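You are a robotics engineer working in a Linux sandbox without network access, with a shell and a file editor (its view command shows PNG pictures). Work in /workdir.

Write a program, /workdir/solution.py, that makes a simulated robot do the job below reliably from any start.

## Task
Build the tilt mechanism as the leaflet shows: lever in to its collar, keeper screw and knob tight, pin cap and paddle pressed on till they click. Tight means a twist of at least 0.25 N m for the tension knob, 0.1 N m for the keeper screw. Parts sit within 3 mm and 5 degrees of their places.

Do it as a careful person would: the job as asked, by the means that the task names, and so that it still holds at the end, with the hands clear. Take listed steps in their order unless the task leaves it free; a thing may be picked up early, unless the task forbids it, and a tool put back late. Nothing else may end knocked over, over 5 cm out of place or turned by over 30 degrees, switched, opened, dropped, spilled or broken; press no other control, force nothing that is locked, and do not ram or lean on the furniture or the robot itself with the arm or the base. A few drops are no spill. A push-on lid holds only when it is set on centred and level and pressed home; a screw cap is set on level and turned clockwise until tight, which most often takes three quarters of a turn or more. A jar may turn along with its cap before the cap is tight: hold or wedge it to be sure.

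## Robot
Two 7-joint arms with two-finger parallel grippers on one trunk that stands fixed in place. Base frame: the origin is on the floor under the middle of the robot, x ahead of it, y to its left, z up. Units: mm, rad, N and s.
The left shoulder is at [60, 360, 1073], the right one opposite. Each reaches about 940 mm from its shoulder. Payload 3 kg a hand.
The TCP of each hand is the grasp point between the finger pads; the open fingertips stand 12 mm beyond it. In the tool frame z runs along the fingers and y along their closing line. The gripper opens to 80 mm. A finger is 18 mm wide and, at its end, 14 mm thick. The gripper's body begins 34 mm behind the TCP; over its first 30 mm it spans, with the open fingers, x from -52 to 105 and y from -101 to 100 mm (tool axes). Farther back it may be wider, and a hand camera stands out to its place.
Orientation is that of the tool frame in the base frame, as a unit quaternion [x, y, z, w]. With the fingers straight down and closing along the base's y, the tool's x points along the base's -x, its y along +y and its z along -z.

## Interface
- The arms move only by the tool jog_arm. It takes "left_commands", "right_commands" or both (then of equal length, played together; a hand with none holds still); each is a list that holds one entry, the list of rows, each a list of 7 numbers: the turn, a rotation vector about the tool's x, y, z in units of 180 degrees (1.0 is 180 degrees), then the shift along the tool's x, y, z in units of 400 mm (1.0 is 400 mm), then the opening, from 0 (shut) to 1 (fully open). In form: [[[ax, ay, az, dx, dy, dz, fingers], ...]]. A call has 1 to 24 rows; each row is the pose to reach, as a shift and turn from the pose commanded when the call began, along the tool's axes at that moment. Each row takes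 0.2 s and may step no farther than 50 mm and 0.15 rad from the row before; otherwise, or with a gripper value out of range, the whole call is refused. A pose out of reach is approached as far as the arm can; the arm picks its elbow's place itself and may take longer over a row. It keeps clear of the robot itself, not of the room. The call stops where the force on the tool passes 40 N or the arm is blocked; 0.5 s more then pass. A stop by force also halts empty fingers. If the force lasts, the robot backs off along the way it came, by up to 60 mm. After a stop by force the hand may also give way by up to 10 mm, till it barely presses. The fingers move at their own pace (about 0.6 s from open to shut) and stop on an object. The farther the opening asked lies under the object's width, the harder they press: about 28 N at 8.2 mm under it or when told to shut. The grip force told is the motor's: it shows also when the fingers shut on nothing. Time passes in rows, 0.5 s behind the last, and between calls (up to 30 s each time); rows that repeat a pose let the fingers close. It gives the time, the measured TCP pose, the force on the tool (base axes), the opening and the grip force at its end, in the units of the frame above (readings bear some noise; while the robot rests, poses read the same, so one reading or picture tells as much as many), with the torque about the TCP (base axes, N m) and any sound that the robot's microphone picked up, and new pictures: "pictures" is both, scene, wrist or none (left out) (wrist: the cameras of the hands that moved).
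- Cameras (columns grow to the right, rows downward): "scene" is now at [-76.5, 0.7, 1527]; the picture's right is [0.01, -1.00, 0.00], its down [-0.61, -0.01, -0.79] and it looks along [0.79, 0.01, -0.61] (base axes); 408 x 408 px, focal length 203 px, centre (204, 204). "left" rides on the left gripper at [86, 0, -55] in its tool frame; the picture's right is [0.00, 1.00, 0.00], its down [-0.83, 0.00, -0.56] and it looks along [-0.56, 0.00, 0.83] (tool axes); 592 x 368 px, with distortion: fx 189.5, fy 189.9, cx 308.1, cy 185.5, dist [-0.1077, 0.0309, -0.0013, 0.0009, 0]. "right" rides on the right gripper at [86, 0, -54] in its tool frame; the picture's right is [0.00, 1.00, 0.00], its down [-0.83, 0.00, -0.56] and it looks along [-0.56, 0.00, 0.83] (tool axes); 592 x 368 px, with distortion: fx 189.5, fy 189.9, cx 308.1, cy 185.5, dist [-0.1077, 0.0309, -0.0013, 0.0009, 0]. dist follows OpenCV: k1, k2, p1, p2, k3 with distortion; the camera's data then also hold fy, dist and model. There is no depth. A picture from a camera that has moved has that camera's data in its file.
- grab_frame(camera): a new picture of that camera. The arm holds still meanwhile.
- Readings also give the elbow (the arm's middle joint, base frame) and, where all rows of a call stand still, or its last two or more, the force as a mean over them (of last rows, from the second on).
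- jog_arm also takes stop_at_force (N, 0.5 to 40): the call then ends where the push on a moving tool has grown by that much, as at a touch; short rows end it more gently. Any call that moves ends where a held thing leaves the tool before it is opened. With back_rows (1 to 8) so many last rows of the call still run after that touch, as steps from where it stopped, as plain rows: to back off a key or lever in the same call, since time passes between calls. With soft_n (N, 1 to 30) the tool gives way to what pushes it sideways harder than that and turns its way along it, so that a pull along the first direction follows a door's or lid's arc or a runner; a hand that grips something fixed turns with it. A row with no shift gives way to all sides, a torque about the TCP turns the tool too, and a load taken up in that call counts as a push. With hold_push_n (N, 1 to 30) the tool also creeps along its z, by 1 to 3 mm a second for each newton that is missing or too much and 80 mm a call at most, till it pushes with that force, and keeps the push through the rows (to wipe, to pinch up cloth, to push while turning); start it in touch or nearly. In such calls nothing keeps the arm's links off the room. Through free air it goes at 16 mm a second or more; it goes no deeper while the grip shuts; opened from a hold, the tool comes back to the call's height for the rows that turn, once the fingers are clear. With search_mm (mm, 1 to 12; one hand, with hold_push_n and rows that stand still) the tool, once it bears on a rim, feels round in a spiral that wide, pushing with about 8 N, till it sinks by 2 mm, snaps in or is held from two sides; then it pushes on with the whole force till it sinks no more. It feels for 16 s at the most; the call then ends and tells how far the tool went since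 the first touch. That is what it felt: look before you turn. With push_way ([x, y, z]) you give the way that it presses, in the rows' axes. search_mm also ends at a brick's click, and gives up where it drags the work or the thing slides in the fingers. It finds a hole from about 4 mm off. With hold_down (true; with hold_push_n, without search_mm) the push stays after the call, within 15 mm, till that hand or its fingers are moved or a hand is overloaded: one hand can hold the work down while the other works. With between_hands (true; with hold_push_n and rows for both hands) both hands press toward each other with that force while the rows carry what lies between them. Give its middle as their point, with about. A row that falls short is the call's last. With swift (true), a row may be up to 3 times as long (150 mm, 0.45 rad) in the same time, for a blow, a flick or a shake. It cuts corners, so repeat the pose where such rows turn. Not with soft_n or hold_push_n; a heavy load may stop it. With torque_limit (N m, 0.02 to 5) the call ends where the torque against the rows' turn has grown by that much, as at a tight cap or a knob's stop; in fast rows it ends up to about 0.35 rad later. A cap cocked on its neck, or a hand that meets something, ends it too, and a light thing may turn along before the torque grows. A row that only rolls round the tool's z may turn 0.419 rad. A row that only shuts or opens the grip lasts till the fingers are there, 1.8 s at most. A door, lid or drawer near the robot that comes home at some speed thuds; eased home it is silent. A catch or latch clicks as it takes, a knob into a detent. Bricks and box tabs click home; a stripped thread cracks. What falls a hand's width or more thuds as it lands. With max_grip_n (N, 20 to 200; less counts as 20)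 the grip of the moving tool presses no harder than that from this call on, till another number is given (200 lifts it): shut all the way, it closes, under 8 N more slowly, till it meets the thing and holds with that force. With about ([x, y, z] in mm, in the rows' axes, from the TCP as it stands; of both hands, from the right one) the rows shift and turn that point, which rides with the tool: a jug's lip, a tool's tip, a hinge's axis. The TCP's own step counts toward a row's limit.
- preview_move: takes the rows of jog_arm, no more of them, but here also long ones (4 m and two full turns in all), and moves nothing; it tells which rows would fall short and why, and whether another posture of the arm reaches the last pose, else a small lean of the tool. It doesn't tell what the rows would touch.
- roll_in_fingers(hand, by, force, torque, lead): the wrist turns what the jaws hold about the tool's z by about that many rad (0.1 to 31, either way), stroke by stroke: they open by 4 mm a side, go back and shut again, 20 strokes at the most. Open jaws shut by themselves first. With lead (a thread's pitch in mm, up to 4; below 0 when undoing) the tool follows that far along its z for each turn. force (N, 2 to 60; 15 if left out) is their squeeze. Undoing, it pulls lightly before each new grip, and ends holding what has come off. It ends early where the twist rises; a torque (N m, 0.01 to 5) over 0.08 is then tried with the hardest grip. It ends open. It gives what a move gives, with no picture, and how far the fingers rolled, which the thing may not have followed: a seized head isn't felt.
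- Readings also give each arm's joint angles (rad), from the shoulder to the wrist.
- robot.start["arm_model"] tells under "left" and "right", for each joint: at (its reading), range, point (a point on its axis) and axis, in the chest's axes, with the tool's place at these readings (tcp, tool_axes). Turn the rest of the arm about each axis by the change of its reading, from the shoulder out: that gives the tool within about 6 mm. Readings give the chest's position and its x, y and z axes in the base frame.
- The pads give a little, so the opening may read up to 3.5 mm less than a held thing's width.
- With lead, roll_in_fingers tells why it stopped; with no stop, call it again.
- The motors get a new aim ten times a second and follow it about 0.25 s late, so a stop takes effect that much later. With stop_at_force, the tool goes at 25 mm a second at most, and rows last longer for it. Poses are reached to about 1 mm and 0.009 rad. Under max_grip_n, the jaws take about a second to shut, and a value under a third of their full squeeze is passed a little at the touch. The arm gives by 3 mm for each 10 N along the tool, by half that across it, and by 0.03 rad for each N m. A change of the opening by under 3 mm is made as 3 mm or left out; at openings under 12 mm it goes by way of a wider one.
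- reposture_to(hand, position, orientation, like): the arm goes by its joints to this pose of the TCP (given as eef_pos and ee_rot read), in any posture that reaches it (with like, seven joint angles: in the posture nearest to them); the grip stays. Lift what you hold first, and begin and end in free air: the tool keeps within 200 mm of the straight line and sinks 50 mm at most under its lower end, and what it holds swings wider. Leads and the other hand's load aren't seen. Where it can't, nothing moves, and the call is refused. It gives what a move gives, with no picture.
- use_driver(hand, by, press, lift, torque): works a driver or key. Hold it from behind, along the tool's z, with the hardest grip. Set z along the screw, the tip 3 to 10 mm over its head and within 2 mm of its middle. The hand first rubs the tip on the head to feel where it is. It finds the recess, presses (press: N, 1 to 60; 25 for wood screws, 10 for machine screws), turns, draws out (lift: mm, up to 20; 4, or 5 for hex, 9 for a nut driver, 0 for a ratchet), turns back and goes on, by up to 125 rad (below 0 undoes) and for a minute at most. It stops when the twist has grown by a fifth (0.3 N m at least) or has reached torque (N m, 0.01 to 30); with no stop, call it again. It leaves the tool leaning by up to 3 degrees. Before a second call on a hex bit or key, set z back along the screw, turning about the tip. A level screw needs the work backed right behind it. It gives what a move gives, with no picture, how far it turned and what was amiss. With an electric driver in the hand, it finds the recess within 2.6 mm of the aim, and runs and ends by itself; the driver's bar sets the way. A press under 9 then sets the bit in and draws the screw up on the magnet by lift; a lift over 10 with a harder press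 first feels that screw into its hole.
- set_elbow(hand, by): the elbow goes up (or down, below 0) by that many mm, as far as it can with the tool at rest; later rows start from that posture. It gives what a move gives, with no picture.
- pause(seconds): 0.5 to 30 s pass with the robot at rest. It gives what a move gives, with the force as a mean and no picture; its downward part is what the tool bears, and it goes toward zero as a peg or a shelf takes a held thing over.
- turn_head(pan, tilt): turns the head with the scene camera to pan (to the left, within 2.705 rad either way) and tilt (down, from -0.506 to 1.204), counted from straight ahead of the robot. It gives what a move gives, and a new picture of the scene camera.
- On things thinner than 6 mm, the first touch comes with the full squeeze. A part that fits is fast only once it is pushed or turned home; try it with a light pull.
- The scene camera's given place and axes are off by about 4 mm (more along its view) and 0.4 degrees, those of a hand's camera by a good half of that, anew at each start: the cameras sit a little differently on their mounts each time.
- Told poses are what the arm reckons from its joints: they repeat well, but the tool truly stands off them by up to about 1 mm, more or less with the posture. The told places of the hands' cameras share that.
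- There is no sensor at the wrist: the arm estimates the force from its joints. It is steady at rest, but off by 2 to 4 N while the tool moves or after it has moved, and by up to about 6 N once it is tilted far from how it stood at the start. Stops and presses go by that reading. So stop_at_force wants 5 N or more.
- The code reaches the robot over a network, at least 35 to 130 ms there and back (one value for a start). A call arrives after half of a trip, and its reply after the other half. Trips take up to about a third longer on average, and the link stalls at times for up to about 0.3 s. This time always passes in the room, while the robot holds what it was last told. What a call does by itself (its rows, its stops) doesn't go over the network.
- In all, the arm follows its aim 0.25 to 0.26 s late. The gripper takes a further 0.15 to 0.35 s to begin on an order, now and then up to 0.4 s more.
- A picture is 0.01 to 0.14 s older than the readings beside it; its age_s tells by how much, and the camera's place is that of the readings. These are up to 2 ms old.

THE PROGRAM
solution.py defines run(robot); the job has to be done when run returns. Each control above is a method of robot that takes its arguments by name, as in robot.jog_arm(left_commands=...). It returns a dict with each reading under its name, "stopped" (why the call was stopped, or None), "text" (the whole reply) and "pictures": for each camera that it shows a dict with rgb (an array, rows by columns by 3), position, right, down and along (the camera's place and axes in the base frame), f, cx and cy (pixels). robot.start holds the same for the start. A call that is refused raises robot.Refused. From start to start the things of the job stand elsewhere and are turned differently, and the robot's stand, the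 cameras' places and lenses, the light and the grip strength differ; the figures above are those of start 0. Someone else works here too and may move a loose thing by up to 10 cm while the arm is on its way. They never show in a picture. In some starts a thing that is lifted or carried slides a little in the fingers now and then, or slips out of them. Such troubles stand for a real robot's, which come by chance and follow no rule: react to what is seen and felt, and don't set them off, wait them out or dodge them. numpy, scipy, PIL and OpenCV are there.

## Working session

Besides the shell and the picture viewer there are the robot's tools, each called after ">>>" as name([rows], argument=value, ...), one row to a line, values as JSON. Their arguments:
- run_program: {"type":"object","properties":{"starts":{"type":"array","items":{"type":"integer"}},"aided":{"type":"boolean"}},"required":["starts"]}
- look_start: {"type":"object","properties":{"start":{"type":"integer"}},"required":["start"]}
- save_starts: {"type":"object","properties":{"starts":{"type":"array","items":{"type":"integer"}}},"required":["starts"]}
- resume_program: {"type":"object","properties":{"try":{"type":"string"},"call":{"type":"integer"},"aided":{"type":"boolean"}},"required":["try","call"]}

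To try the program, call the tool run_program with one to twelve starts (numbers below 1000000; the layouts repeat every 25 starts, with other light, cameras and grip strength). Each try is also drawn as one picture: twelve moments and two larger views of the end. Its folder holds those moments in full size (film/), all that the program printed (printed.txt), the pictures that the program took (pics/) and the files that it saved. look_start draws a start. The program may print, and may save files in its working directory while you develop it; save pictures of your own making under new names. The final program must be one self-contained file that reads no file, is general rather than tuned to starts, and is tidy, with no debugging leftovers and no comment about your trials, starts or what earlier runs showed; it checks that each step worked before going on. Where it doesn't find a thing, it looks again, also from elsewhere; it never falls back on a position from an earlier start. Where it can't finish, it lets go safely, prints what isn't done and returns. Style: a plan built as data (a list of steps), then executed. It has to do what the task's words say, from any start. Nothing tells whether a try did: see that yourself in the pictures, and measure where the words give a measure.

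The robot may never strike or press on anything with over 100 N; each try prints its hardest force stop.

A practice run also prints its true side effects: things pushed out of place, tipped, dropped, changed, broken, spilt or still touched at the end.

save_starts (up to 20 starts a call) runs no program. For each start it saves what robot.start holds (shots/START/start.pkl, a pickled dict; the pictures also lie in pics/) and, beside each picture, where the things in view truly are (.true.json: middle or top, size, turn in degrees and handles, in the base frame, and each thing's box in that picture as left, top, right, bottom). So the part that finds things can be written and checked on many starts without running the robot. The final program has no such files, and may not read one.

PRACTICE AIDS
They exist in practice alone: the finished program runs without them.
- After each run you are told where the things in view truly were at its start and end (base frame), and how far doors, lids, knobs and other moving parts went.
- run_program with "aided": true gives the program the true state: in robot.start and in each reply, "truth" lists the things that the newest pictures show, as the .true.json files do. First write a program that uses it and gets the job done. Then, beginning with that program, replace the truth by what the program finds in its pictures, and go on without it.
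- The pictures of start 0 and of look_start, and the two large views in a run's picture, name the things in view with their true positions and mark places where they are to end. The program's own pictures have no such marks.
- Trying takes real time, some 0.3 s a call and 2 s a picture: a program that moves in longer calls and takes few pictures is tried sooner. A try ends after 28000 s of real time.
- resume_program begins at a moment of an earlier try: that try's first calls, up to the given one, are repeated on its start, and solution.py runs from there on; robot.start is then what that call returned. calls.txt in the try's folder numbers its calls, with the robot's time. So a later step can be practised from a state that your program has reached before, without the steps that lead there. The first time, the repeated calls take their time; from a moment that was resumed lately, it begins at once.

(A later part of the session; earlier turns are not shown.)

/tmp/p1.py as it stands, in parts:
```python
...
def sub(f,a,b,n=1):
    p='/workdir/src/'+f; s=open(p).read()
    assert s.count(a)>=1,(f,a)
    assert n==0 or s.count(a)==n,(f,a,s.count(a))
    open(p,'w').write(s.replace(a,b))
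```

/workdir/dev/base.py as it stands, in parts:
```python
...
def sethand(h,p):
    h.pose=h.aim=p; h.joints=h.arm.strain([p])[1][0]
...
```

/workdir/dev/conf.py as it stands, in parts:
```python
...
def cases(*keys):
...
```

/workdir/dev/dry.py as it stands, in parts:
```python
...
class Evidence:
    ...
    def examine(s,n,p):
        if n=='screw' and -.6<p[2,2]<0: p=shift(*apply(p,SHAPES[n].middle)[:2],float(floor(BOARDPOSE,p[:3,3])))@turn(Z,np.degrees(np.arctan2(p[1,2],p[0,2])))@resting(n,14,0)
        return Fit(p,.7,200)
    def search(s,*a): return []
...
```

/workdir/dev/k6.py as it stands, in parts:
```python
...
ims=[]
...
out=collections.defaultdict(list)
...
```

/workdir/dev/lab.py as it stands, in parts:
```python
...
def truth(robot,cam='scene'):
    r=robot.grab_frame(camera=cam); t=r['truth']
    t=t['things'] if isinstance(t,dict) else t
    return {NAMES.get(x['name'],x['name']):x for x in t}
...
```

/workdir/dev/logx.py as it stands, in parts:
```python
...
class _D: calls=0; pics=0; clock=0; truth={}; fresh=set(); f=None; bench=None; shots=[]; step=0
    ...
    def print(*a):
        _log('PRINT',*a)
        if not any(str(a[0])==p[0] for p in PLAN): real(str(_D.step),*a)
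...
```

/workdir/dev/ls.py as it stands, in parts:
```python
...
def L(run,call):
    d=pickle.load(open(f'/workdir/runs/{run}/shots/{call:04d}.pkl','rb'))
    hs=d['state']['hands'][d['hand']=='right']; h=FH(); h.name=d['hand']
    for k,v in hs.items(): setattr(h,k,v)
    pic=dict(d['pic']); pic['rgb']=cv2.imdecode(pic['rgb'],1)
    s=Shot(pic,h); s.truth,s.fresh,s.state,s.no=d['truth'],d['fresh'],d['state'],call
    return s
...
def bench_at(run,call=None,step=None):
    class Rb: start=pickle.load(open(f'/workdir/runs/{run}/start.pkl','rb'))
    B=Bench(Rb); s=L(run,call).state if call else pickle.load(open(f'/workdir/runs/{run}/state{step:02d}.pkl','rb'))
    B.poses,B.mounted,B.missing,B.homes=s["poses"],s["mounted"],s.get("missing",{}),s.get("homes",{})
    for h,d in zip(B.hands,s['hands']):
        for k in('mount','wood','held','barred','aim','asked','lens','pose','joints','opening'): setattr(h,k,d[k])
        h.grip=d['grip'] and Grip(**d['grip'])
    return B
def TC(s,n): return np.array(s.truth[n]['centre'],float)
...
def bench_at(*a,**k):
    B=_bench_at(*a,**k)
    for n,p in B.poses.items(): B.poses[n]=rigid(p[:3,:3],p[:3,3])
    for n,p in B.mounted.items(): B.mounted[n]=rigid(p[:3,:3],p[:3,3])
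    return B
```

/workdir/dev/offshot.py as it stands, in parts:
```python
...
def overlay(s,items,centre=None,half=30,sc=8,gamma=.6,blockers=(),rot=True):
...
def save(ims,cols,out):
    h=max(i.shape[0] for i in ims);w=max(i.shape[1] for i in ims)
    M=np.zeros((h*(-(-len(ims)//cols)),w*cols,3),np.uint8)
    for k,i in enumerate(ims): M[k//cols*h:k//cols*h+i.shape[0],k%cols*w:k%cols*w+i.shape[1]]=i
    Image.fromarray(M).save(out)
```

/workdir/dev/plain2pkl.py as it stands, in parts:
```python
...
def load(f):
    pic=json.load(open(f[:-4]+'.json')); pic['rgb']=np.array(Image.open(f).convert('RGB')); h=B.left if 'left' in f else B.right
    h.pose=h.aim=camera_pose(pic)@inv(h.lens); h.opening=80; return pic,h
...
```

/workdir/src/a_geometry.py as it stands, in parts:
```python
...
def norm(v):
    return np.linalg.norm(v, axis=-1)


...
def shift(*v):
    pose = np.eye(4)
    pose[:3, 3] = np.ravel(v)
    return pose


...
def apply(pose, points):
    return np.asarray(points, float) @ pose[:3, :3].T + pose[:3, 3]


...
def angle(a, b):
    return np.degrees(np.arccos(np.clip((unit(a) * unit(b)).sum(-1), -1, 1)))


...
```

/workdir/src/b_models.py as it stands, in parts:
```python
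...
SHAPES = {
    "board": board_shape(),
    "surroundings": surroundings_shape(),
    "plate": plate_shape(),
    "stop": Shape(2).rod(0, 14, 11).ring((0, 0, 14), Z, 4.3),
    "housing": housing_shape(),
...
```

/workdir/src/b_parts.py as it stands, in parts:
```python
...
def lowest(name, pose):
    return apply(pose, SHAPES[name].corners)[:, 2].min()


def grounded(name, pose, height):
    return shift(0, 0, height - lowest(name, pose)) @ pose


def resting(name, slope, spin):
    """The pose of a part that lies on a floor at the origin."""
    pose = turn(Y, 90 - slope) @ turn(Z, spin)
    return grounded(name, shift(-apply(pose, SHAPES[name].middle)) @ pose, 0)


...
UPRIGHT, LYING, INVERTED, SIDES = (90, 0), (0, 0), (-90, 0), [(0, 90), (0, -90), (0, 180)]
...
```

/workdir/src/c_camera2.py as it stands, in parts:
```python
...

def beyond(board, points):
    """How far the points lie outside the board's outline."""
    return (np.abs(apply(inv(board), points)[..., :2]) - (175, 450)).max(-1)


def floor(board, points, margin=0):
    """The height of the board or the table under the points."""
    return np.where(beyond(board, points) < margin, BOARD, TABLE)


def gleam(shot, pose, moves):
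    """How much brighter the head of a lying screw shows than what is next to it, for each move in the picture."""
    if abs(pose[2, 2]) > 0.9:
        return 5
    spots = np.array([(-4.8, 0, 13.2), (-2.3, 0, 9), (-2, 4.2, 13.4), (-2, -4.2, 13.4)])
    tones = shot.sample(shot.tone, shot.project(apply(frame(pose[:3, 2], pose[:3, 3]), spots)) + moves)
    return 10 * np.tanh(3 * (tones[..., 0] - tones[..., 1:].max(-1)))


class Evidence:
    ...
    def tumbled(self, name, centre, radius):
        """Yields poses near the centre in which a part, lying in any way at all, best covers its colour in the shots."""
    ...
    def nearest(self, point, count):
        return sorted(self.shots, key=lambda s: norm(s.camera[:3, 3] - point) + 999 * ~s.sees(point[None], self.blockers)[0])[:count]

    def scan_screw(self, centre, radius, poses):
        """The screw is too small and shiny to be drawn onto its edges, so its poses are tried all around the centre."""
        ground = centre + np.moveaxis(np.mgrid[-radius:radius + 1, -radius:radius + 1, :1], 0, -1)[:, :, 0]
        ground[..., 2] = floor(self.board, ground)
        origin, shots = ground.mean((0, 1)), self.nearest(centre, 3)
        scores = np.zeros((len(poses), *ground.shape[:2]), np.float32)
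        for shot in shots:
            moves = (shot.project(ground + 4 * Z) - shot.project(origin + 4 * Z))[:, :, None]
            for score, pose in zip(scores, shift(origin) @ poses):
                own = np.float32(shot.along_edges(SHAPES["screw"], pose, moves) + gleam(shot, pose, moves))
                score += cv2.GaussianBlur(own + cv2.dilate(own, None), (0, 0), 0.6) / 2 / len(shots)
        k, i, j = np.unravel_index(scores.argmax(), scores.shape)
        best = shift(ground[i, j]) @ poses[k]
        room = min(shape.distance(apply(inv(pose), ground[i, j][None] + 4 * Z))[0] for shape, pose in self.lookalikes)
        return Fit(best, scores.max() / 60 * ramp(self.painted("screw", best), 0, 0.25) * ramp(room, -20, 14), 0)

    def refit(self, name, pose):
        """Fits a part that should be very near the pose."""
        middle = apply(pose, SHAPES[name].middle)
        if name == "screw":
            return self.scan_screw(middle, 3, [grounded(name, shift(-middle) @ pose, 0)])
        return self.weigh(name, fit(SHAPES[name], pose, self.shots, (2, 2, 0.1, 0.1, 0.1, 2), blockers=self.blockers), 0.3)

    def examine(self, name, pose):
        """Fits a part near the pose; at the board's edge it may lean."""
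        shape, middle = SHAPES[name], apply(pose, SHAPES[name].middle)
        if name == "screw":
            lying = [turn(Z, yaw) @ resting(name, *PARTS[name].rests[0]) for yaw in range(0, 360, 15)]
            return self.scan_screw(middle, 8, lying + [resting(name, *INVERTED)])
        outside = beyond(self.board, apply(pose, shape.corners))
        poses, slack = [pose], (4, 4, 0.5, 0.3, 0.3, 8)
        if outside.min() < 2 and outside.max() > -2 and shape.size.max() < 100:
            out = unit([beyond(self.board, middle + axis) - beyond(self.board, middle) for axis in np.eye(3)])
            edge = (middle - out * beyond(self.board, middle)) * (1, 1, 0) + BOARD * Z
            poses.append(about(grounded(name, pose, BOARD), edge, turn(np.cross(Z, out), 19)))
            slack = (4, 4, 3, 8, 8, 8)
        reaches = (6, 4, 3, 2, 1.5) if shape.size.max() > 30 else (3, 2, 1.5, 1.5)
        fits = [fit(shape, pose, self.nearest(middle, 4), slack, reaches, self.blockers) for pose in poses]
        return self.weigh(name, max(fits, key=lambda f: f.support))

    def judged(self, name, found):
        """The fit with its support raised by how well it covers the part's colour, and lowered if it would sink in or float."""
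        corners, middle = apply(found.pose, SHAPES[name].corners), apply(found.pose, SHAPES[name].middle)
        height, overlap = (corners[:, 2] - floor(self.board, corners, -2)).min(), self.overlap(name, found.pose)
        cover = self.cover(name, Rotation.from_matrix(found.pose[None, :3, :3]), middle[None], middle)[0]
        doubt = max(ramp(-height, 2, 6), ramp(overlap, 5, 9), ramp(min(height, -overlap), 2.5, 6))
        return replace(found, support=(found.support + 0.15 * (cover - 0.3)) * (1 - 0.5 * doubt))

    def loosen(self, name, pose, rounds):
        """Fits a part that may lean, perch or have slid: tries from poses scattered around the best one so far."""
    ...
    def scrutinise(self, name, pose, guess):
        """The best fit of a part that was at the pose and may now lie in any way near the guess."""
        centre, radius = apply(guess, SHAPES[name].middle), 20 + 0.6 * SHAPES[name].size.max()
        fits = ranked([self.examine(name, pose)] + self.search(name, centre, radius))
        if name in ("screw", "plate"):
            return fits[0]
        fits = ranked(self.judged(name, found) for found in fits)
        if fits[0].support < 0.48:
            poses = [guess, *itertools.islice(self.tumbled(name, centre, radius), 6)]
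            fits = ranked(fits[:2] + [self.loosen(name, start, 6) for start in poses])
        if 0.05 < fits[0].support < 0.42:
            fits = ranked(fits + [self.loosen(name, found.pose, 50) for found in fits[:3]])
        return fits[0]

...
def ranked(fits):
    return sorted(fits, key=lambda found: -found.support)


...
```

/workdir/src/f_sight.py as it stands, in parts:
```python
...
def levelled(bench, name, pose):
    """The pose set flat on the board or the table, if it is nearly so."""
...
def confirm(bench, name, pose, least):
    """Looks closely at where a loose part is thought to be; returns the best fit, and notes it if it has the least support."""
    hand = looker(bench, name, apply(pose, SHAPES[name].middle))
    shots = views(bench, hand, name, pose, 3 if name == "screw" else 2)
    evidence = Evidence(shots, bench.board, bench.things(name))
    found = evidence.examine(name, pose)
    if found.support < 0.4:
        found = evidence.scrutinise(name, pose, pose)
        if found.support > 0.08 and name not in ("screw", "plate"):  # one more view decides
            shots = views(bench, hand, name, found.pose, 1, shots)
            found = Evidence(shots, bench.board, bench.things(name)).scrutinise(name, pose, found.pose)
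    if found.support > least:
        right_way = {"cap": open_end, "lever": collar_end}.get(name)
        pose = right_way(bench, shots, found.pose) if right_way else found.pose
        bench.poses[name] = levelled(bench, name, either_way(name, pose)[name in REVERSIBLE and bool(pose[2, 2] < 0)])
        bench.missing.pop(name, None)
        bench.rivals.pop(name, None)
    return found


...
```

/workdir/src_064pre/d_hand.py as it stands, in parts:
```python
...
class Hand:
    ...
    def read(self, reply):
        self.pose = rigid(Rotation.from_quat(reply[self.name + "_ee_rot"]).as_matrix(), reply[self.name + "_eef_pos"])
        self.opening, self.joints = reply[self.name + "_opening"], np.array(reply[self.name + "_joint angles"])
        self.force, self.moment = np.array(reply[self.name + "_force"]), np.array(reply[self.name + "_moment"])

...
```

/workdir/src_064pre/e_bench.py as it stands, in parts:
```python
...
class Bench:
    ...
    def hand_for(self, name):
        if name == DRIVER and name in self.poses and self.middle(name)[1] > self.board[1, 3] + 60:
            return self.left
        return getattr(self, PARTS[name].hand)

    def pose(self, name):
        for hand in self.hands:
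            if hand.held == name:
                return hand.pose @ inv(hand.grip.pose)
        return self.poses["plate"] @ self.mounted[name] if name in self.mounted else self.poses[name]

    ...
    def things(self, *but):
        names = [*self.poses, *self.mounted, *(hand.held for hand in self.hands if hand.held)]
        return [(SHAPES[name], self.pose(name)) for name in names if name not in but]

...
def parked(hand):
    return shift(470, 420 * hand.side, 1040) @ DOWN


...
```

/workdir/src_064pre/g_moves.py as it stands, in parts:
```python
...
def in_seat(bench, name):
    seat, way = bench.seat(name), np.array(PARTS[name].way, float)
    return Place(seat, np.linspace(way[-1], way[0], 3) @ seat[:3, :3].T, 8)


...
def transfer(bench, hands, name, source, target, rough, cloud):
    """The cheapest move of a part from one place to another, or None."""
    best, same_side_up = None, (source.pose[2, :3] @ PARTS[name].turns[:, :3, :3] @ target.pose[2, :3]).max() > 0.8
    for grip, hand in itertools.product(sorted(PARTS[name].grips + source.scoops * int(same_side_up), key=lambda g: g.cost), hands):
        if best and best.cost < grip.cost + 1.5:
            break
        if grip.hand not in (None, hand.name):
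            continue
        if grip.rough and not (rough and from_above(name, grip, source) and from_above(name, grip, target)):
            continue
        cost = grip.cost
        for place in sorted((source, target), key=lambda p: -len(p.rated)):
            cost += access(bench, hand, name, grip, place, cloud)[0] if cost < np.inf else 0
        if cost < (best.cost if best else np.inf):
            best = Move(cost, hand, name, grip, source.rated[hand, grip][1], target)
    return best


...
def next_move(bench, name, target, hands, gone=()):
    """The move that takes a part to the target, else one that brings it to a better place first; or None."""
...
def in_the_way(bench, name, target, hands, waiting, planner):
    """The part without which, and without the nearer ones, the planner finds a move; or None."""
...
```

```bash
cd /workdir; export OMP_NUM_THREADS=1; cat > /tmp/q6.py <<'E'
exec(open('dev/ls.py').read())
R='063_start20'; B=bench_at(R,433); ims=[]; S=[L(R,k) for k in (433,436,439)]; E=Evidence(S,B.board,B.things('screw'))
c=TC(S[-1],'screw'); print(c,S[-1].truth['screw'],beyond(B.board,c))
f=E.examine('screw',shift(c)@shift(-SHAPES['screw'].middle)); print(f.support,f.pose[:3,3])
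for s in S: ims.append(overlay(s,[(SHAPES['screw'],f.pose)],c,half=30,sc=6))
t=time.time(); fs=[E.loosen('screw',p,12) for p in itertools.islice(E.tumbled('screw',c,25),4)]
for g in fs: print('%.2f'%g.support,apply(g.pose,SHAPES['screw'].middle)-c,g.pose[:3,2]*100)
for s in S: ims.append(overlay(s,[(SHAPES['screw'],ranked(fs)[0].pose)],c,half=30,sc=6))
save(ims,3,'/tmp/o.png')
E
python3 /tmp/q6.py
```

```text
[ 582. -314.  748.] {'name': 'keeper screw', 'centre': [582.0, -314.0, 748.0], 'size': [11.0, 11.0, 16.0], 'yaw': 141.0, 'tilt': 28, 'foot_top_z': [738.0, 758.0]} 2.7387668845271946
0.3657974302768707 [ 586.  -315.   764.6]
0.39 [0.9 0.6 0.3] [ 50.7 -25.6  82.3]
0.24 [ 2.7 -0.6  8. ] [-24.6   9.6  96.5]
0.26 [3.  0.4 9.2] [-17.1   4.3 -98.4]
0.20 [0.4 0.7 4.1] [ 31.6 -21.6 -92.4]
```

View /tmp/o.png

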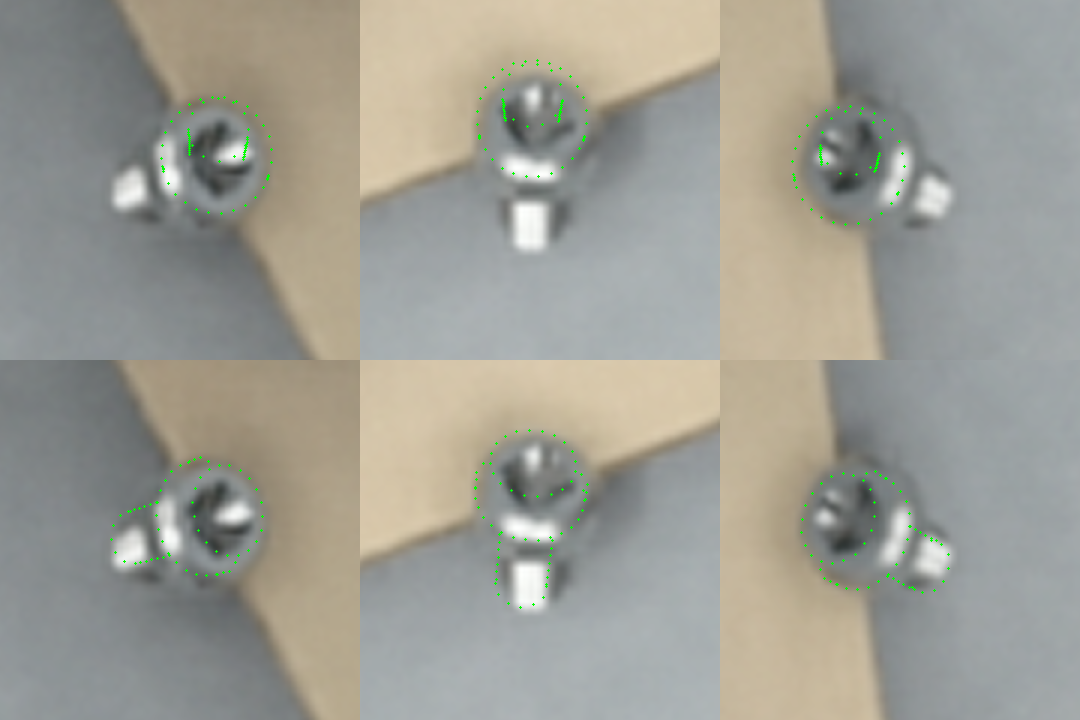

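```bash
cd /workdir; export OMP_NUM_THREADS=1; cat > dev/evscrew2.py <<'E'
exec(open('/workdir/dev/ls.py').read())
part=int(sys.argv[1]); C=[c for f in('conf','confn') for c in pickle.load(open(f'tmp/{f}.pkl','rb')) if c['name']=='screw' and len(c['calls'])>2]; seen=set(); cases=[]
for c in C:
    key=(c['run'],tuple(c['truth']['centre']) if c['truth'] else tuple((c['centre']//25).astype(int)))
    if key not in seen: seen.add(key); cases.append(c)
n='screw'; out=[]
for c in cases[part::2]:
    B=bench_at(c['run'],c['calls'][0]); B.poses.pop(n,None); B.mounted.pop(n,None); S=[L(c['run'],k) for k in c['calls'][:3]]; E=Evidence(S,B.board,B.things())
    centre=c['centre']*(1,1,0)+753*Z
    old=E.search(n,centre,30)[0]; new=ranked(E.loosen(n,p,12) for p in itertools.islice(E.tumbled(n,centre,30),5))[0]
    out.append((c,[(f.pose,f.support) for f in(old,E.judged(n,old),new)]))
pickle.dump(out,open(f'tmp/screw2_{part}.pkl','wb'))
E
(python3 dev/evscrew2.py 0 & python3 dev/evscrew2.py 1; wait); cat > /tmp/q10.py <<'E'
exec(open('/workdir/dev/base.py').read())
D=sum([pickle.load(open(f'tmp/screw2_{p}.pkl','rb')) for p in (0,1)],[])
for c,fs in D:
    t=c['truth']; e=lambda p:(norm(apply(p,SHAPES['screw'].middle)-t['centre']),abs(angle(p[:3,2],Z)-t['tilt'])) if t else (99,0)
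    if not t and max(fs[0][1],fs[2][1])<.17: continue
    print(c['run'][:3]+'/'+c['run'][9:],c['calls'][0],'z%d t%d'%(t['centre'][2],t['tilt']) if t else 'none','old %2d j%2d e%.0f/%.0f'%(100*fs[0][1],100*fs[1][1],*e(fs[0][0])),'new %2d e%.0f/%.0f'%(100*fs[2][1],*e(fs[2][0])))
print(len(D))
E
python3 /tmp/q10.py
```

```text
033/11 562 z753 t76 old 37 j39 e2/0 new 35 e2/8
033/18 492 z753 t76 old 35 j38 e2/0 new 23 e3/11
038/35 509 z753 t76 old 48 j51 e1/0 new 20 e3/53
048/42 524 z753 t76 old 25 j26 e4/104 new 21 e4/18
048/42 572 z753 t76 old 25 j26 e5/104 new 23 e1/8
048/42 616 z753 t76 old 30 j34 e1/0 new 20 e2/6
048/54 452 z744 t76 old 33 j35 e0/0 new 17 e6/79
059/80 752 none old 46 j48 e99/0 new 30 e99/0
060/84 479 z753 t76 old 35 j37 e3/0 new 25 e1/1
063/102 443 z744 t76 old 30 j31 e1/0 new 22 e6/87
063/20 454 z748 t28 old 41 j42 e9/152 new 39 e1/7
063/20 540 z744 t76 old 45 j47 e1/0 new 25 e5/83
063/100 408 z744 t76 old 30 j31 e1/0 new 22 e3/27
063/105 413 z753 t76 old 47 j50 e1/0 new 27 e1/2
063/106 451 z744 t76 old 45 j47 e2/0 new 28 e7/93
063/107 422 z753 t76 old 46 j48 e0/0 new 34 e2/4
063/110 418 z744 t76 old 45 j47 e0/0 new 28 e1/3
063/111 412 z753 t76 old 42 j44 e2/0 new 25 e1/0
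063/112 440 z744 t76 old 37 j38 e0/0 new 28 e2/7
033/11 618 z753 t76 old 43 j47 e1/0 new 39 e1/4
033/18 516 z753 t76 old 47 j51 e2/0 new 25 e2/3
038/35 567 z753 t76 old 48 j51 e1/0 new 23 e2/10
048/39 452 z744 t76 old 40 j41 e2/0 new 24 e1/13
048/42 548 z757 t180 old 34 j38 e1/0 new 20 e1/3
048/42 594 z753 t76 old 29 j33 e0/0 new 24 e3/12
048/54 428 z748 t180 old 34 j30 e1/0 new  9 e2/7
059/65 984 none old  6 j 1 e99/0 new 29 e99/0
059/77 594 z744 t76 old 43 j43 e1/0 new  6 e6/98
059/81 816 z744 t76 old 40 j42 e1/0 new 21 e6/25
063/102 421 z748 t28 old 43 j20 e3/152 new 36 e3/22
063/109 472 z753 t76 old 34 j38 e1/0 new 24 e1/10
063/20 514 z744 t76 old 51 j54 e0/0 new 28 e1/13
063/100 383 z744 t76 old 49 j51 e1/0 new 32 e2/7
063/102 398 z753 t76 old 40 j44 e0/0 new 31 e1/3
063/105 439 z753 t76 old 52 j55 e0/0 new 29 e3/8
063/106 477 z744 t76 old 41 j43 e1/0 new 26 e1/8
063/109 409 z753 t76 old 39 j43 e1/0 new 33 e0/6
063/110 443 z753 t76 old 50 j53 e1/0 new 24 e4/42
063/112 415 z744 t76 old 32 j33 e2/0 new 24 e3/55
063/23 366 z753 t76 old 44 j49 e1/0 new 29 e2/9
52
```

```bash
cd /workdir; export OMP_NUM_THREADS=1; cat > /tmp/e4.py <<'E'
exec(open('/tmp/p1.py').read())
sub('c_camera2.py','''    def scan_screw(self, centre, radius, poses):
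        """The screw is too small and shiny to be drawn onto its edges, so its poses are tried all around the centre."""
        ground = centre + np.moveaxis(np.mgrid[-radius:radius + 1, -radius:radius + 1, :1], 0, -1)[:, :, 0]
        ground[..., 2] = floor(self.board, ground)
        origin, shots = ground.mean((0, 1)), self.nearest(centre, 3)
''','''    def scan_screw(self, ground, poses):
        """The screw is too small and shiny to be drawn onto its edges, so its poses are tried all over a bit of ground."""
        origin = ground.mean((0, 1))
        shots = self.nearest(origin, 3)
''')
sub('c_camera2.py','''            return self.scan_screw(middle, 3, [grounded(name, shift(-middle) @ pose, 0)])''','''            foot = middle * (1, 1, 0) + lowest(name, pose) * Z
            return self.scan_screw(square(foot, 3), [shift(-foot) @ pose])''')
sub('c_camera2.py','''            return self.scan_screw(middle, 8, lying + [resting(name, *INVERTED)])''','''            ground = square(middle, 8)
            ground[..., 2] = floor(self.board, ground)
            return self.scan_screw(ground, lying + [resting(name, *INVERTED)])''')
sub('c_camera2.py','''def beyond(board, points):''','''def square(centre, radius):
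    return centre + np.moveaxis(np.mgrid[-radius:radius + 1, -radius:radius + 1, :1], 0, -1)[:, :, 0]


def beyond(board, points):''')
sub('c_camera2.py','''        if name in ("screw", "plate"):
            return fits[0]
''','''        if head_down(name, fits[0].pose):
            others = [self.loosen(name, start, 12) for start in itertools.islice(self.tumbled(name, centre, radius), 5)]
            fits = ranked(fits + [replace(found, support=1.25 * found.support) for found in others])
        if name in ("screw", "plate"):
            return fits[0]
''')
sub('c_camera2.py','''def gleam(''','''def head_down(name, pose):
    """Whether this is the screw on its head, for which one that lies or leans is easily taken."""
    return name == "screw" and pose[2, 2] < -0.9


def gleam(''')
sub('f_sight.py','''    if found.support < 0.4:
        found = evidence.scrutinise''','''    if found.support < 0.4 or head_down(name, found.pose):
        found = evidence.scrutinise''')
E
python3 /tmp/e4.py; cat > /tmp/q9.py <<'E'
exec(open('dev/ls.py').read())
n='screw'
for c in [c for f in('conf','confn') for c in pickle.load(open(f'tmp/{f}.pkl','rb')) if c['name']=='screw' and len(c['calls'])>2 and c['truth'] and (c['truth']['tilt']!=76 or c['run']=='048_start42')]:
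    R,cs=c['run'],c['calls'][:3]
    B=bench_at(R,cs[0]); pose=B.poses.pop(n,B.missing.get(n)); S=[L(R,k) for k in cs]; E=Evidence(S,B.board,B.things())
    if norm(apply(pose,SHAPES[n].middle)-c['centre'])>15: pose=shift(c['centre'])
    f=E.scrutinise(n,pose,pose); print(R,cs[0],c['truth']['tilt'],'%.2f'%f.support,apply(f.pose,SHAPES[n].middle)-c['truth']['centre'],'tilt %.0f'%angle(f.pose[:3,2],Z),end=' ')
    B.poses[n]=levelled(B,n,f.pose); t=time.time()
    g=Evidence(S[:1],B.board,B.things(n)).refit(n,B.poses[n]); print('refit %.2f'%g.support,(g.pose-B.poses[n])[:3,3],end='')
    for h in B.hands: sethand(h,parked(h)); h.barred=[]
    tg=in_seat(B,n); hs=[B.hand_for(n)]
    m=next_move(B,n,tg,hs)
    if m: print('   move',m.hand.name,'w %.0f'%m.grip.width,'cost %.1f'%m.cost,'lean %.0f'%angle((m.source@m.grip.pose)[:3,2],-Z),'%.0fs'%(time.time()-t))
    else: print('   none; in the way:',in_the_way(B,n,tg,hs,(),next_move),'%.0fs'%(time.time()-t))
E
python3 /tmp/q9.py
```

```text
048_start42 524 76 0.27 [ 0.4 -2.6  3.8] tilt 180 refit 0.26 [-1.  1.  0.]   move right w 5 cost 7.6 lean 25 2s
048_start42 548 180 0.34 [ 0.1 -0.9 -0.2] tilt 180 refit 0.42 [-1.  0.  0.]   move right w 5 cost 7.7 lean 25 2s
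048_start42 572 76 0.29 [-0.6 -0.4  1.8] tilt 70 refit 0.32 [-1.  1.  0.]   move right w 10 cost 7.2 lean 0 1s
048_start42 594 76 0.31 [-0.3  0.3  0.2] tilt 76 refit 0.26 [1. 0. 0.]   move right w 10 cost 1.7 lean 0 0s
048_start42 616 76 0.30 [-0.8  0.8  0.2] tilt 76 refit 0.26 [ 1. -1.  0.]   move right w 15 cost 7.7 lean 0 1s
048_start54 428 180 0.35 [ 0.5  1.  -0.2] tilt 180 refit 0.35 [0. 0. 0.]   move right w 5 cost 9.2 lean 25 2s
063_start102 421 28 0.45 [1.6 0.8 6.6] tilt 171 refit 0.34 [0. 1. 0.]   move right w 5 cost 9.5 lean 28 2s
063_start20 454 28 0.49 [0.9 0.7 0.7] tilt 35 refit 0.39 [0. 0. 0.]   move right w 10 cost 10.3 lean 11 2s
063_start20 473 28 0.51 [ 3.8 -1.6  8.7] tilt 168 refit 0.55 [0. 0. 0.]   move right w 5 cost 8.2 lean 20 1s
063_start20 492 28 0.50 [ 1.2  0.7 -0.4] tilt 32 refit 0.37 [ 0. -1.  0.]   none; in the way: None 9s
063_start20 433 28 0.49 [1.1 0.5 1. ] tilt 34 refit 0.40 [-1. -1.  0.]   move right w 10 cost 11.7 lean 14 2s
```

```bash
cd /workdir; export OMP_NUM_THREADS=1; cat > /tmp/e5.py <<'E'
exec(open('/tmp/p1.py').read())
sub('c_camera2.py','''            others = [self.loosen(name, start, 12) for start in itertools.islice(self.tumbled(name, centre, radius), 5)]
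            fits = ranked(fits + [replace(found, support=1.25 * found.support) for found in others])''','''            starts = itertools.islice((start for start in self.tumbled(name, centre, radius) if start[2, 2] > -0.2), 5)
            others = [self.loosen(name, start, 25) for start in starts]
            fits = ranked(fits + [replace(found, support=1.25 * found.support) for found in others if found.pose[2, 2] > -0.2])''')
E
python3 /tmp/e5.py; sed -i "s/    else: print('   none.*/    else: cl=B.points(n); sc=scoops(B,n,cl); src=replace(on_floor(B.poses[n]),scoops=sc); print('   none',len(sc),[i for i,g in enumerate(PARTS[n].grips) if access(B,B.right,n,g,src,cl)[0]<99],B.poses[n][:3,2:].T)/" /tmp/q9.py; python3 /tmp/q9.py
```

```text
048_start42 524 76 0.27 [ 0.4 -2.6  3.8] tilt 180 refit 0.26 [-1.  1.  0.]   move right w 5 cost 7.6 lean 25 2s
048_start42 548 180 0.34 [ 0.1 -0.9 -0.2] tilt 180 refit 0.42 [-1.  0.  0.]   move right w 5 cost 7.7 lean 25 2s
048_start42 572 76 0.30 [-0.5 -0.3  1.8] tilt 70 refit 0.32 [-1.  1.  0.]   move right w 10 cost 7.2 lean 0 1s
048_start42 594 76 0.31 [-0.3  0.3  0.2] tilt 76 refit 0.26 [1. 0. 0.]   move right w 10 cost 1.7 lean 0 0s
048_start42 616 76 0.30 [-0.8  0.8  0.2] tilt 76 refit 0.26 [ 1. -1.  0.]   move right w 15 cost 7.7 lean 0 1s
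048_start54 428 180 0.35 [ 0.5  1.  -0.2] tilt 180 refit 0.35 [0. 0. 0.]   move right w 5 cost 9.2 lean 25 2s
063_start102 421 28 0.45 [ 2.1 -2.2  0. ] tilt 56 refit 0.25 [-2.  0.  0.]   move right w 16 cost 10.0 lean 15 2s
063_start20 454 28 0.49 [0.9 0.7 0.7] tilt 35 refit 0.39 [0. 0. 0.]   move right w 10 cost 10.3 lean 11 2s
063_start20 473 28 0.50 [1.  0.9 0. ] tilt 35 refit 0.37 [ 0. -1.  0.]   move right w 10 cost 10.7 lean 12 2s
063_start20 492 28 0.50 [ 1.1  0.8 -0.5] tilt 34 refit 0.38 [ 0. -1.  0.]   move right w 10 cost 13.4 lean 28 1s
063_start20 433 28 0.49 [1.1 0.5 1. ] tilt 34 refit 0.40 [-1. -1.  0.]   move right w 10 cost 11.7 lean 14 2s
```

```bash
cd /workdir; export OMP_NUM_THREADS=1; python3 - <<'E'
exec(open('/tmp/p1.py').read())
sub('g_moves.py','@ target.pose[2, :3]).max() > 0.8','@ target.pose[2, :3]).max() > 0.6')
E
sed -i 's/SEED=7/SEED=11/' dev/drop.py; cat dev/dryall.sh; (python3 dev/dry.py 0 20 & python3 dev/dry.py 3 11; wait) | cut -c1-250; python3 -m pyflakes --version 2>/dev/null; sh dev/build.sh dev/logx.py dev/drop.py; cp -r src src_064
```

```text
cd /workdir; export OMP_NUM_THREADS=1 OPENBLAS_NUM_THREADS=1
echo ${@:-$(seq 0 19)} | tr ' ' '\n' | xargs -P2 -n1 python3 dev/dry.py 2>&1 | sed 's/ calls [0-9]*//; s/ short 0//; s/ | paddle:r g[12] c[0-9.]*//; s/pin:l g2 c[0-9.]*//' | sort -n
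0 sim 1295 calls 591 pics 124 cpu 37 short 0 housing:l g11 c2.7 | screw:r g999 c6.1 | paddle:r g2 c1.5
3 sim 1266 calls 569 pics 121 cpu 40 short 0 paddle:r g2 c1.8
20 sim 1318 calls 602 pics 128 cpu 38 short 0 pin:l g2 c3.4 | keeper:r g3 c8.4 | screw:r g999 c8.2 | paddle:r g2 c1.6
11 sim 1345 calls 605 pics 123 cpu 41 short 0 plate:l g2 c0.6 | paddle:r g2 c1.6
```

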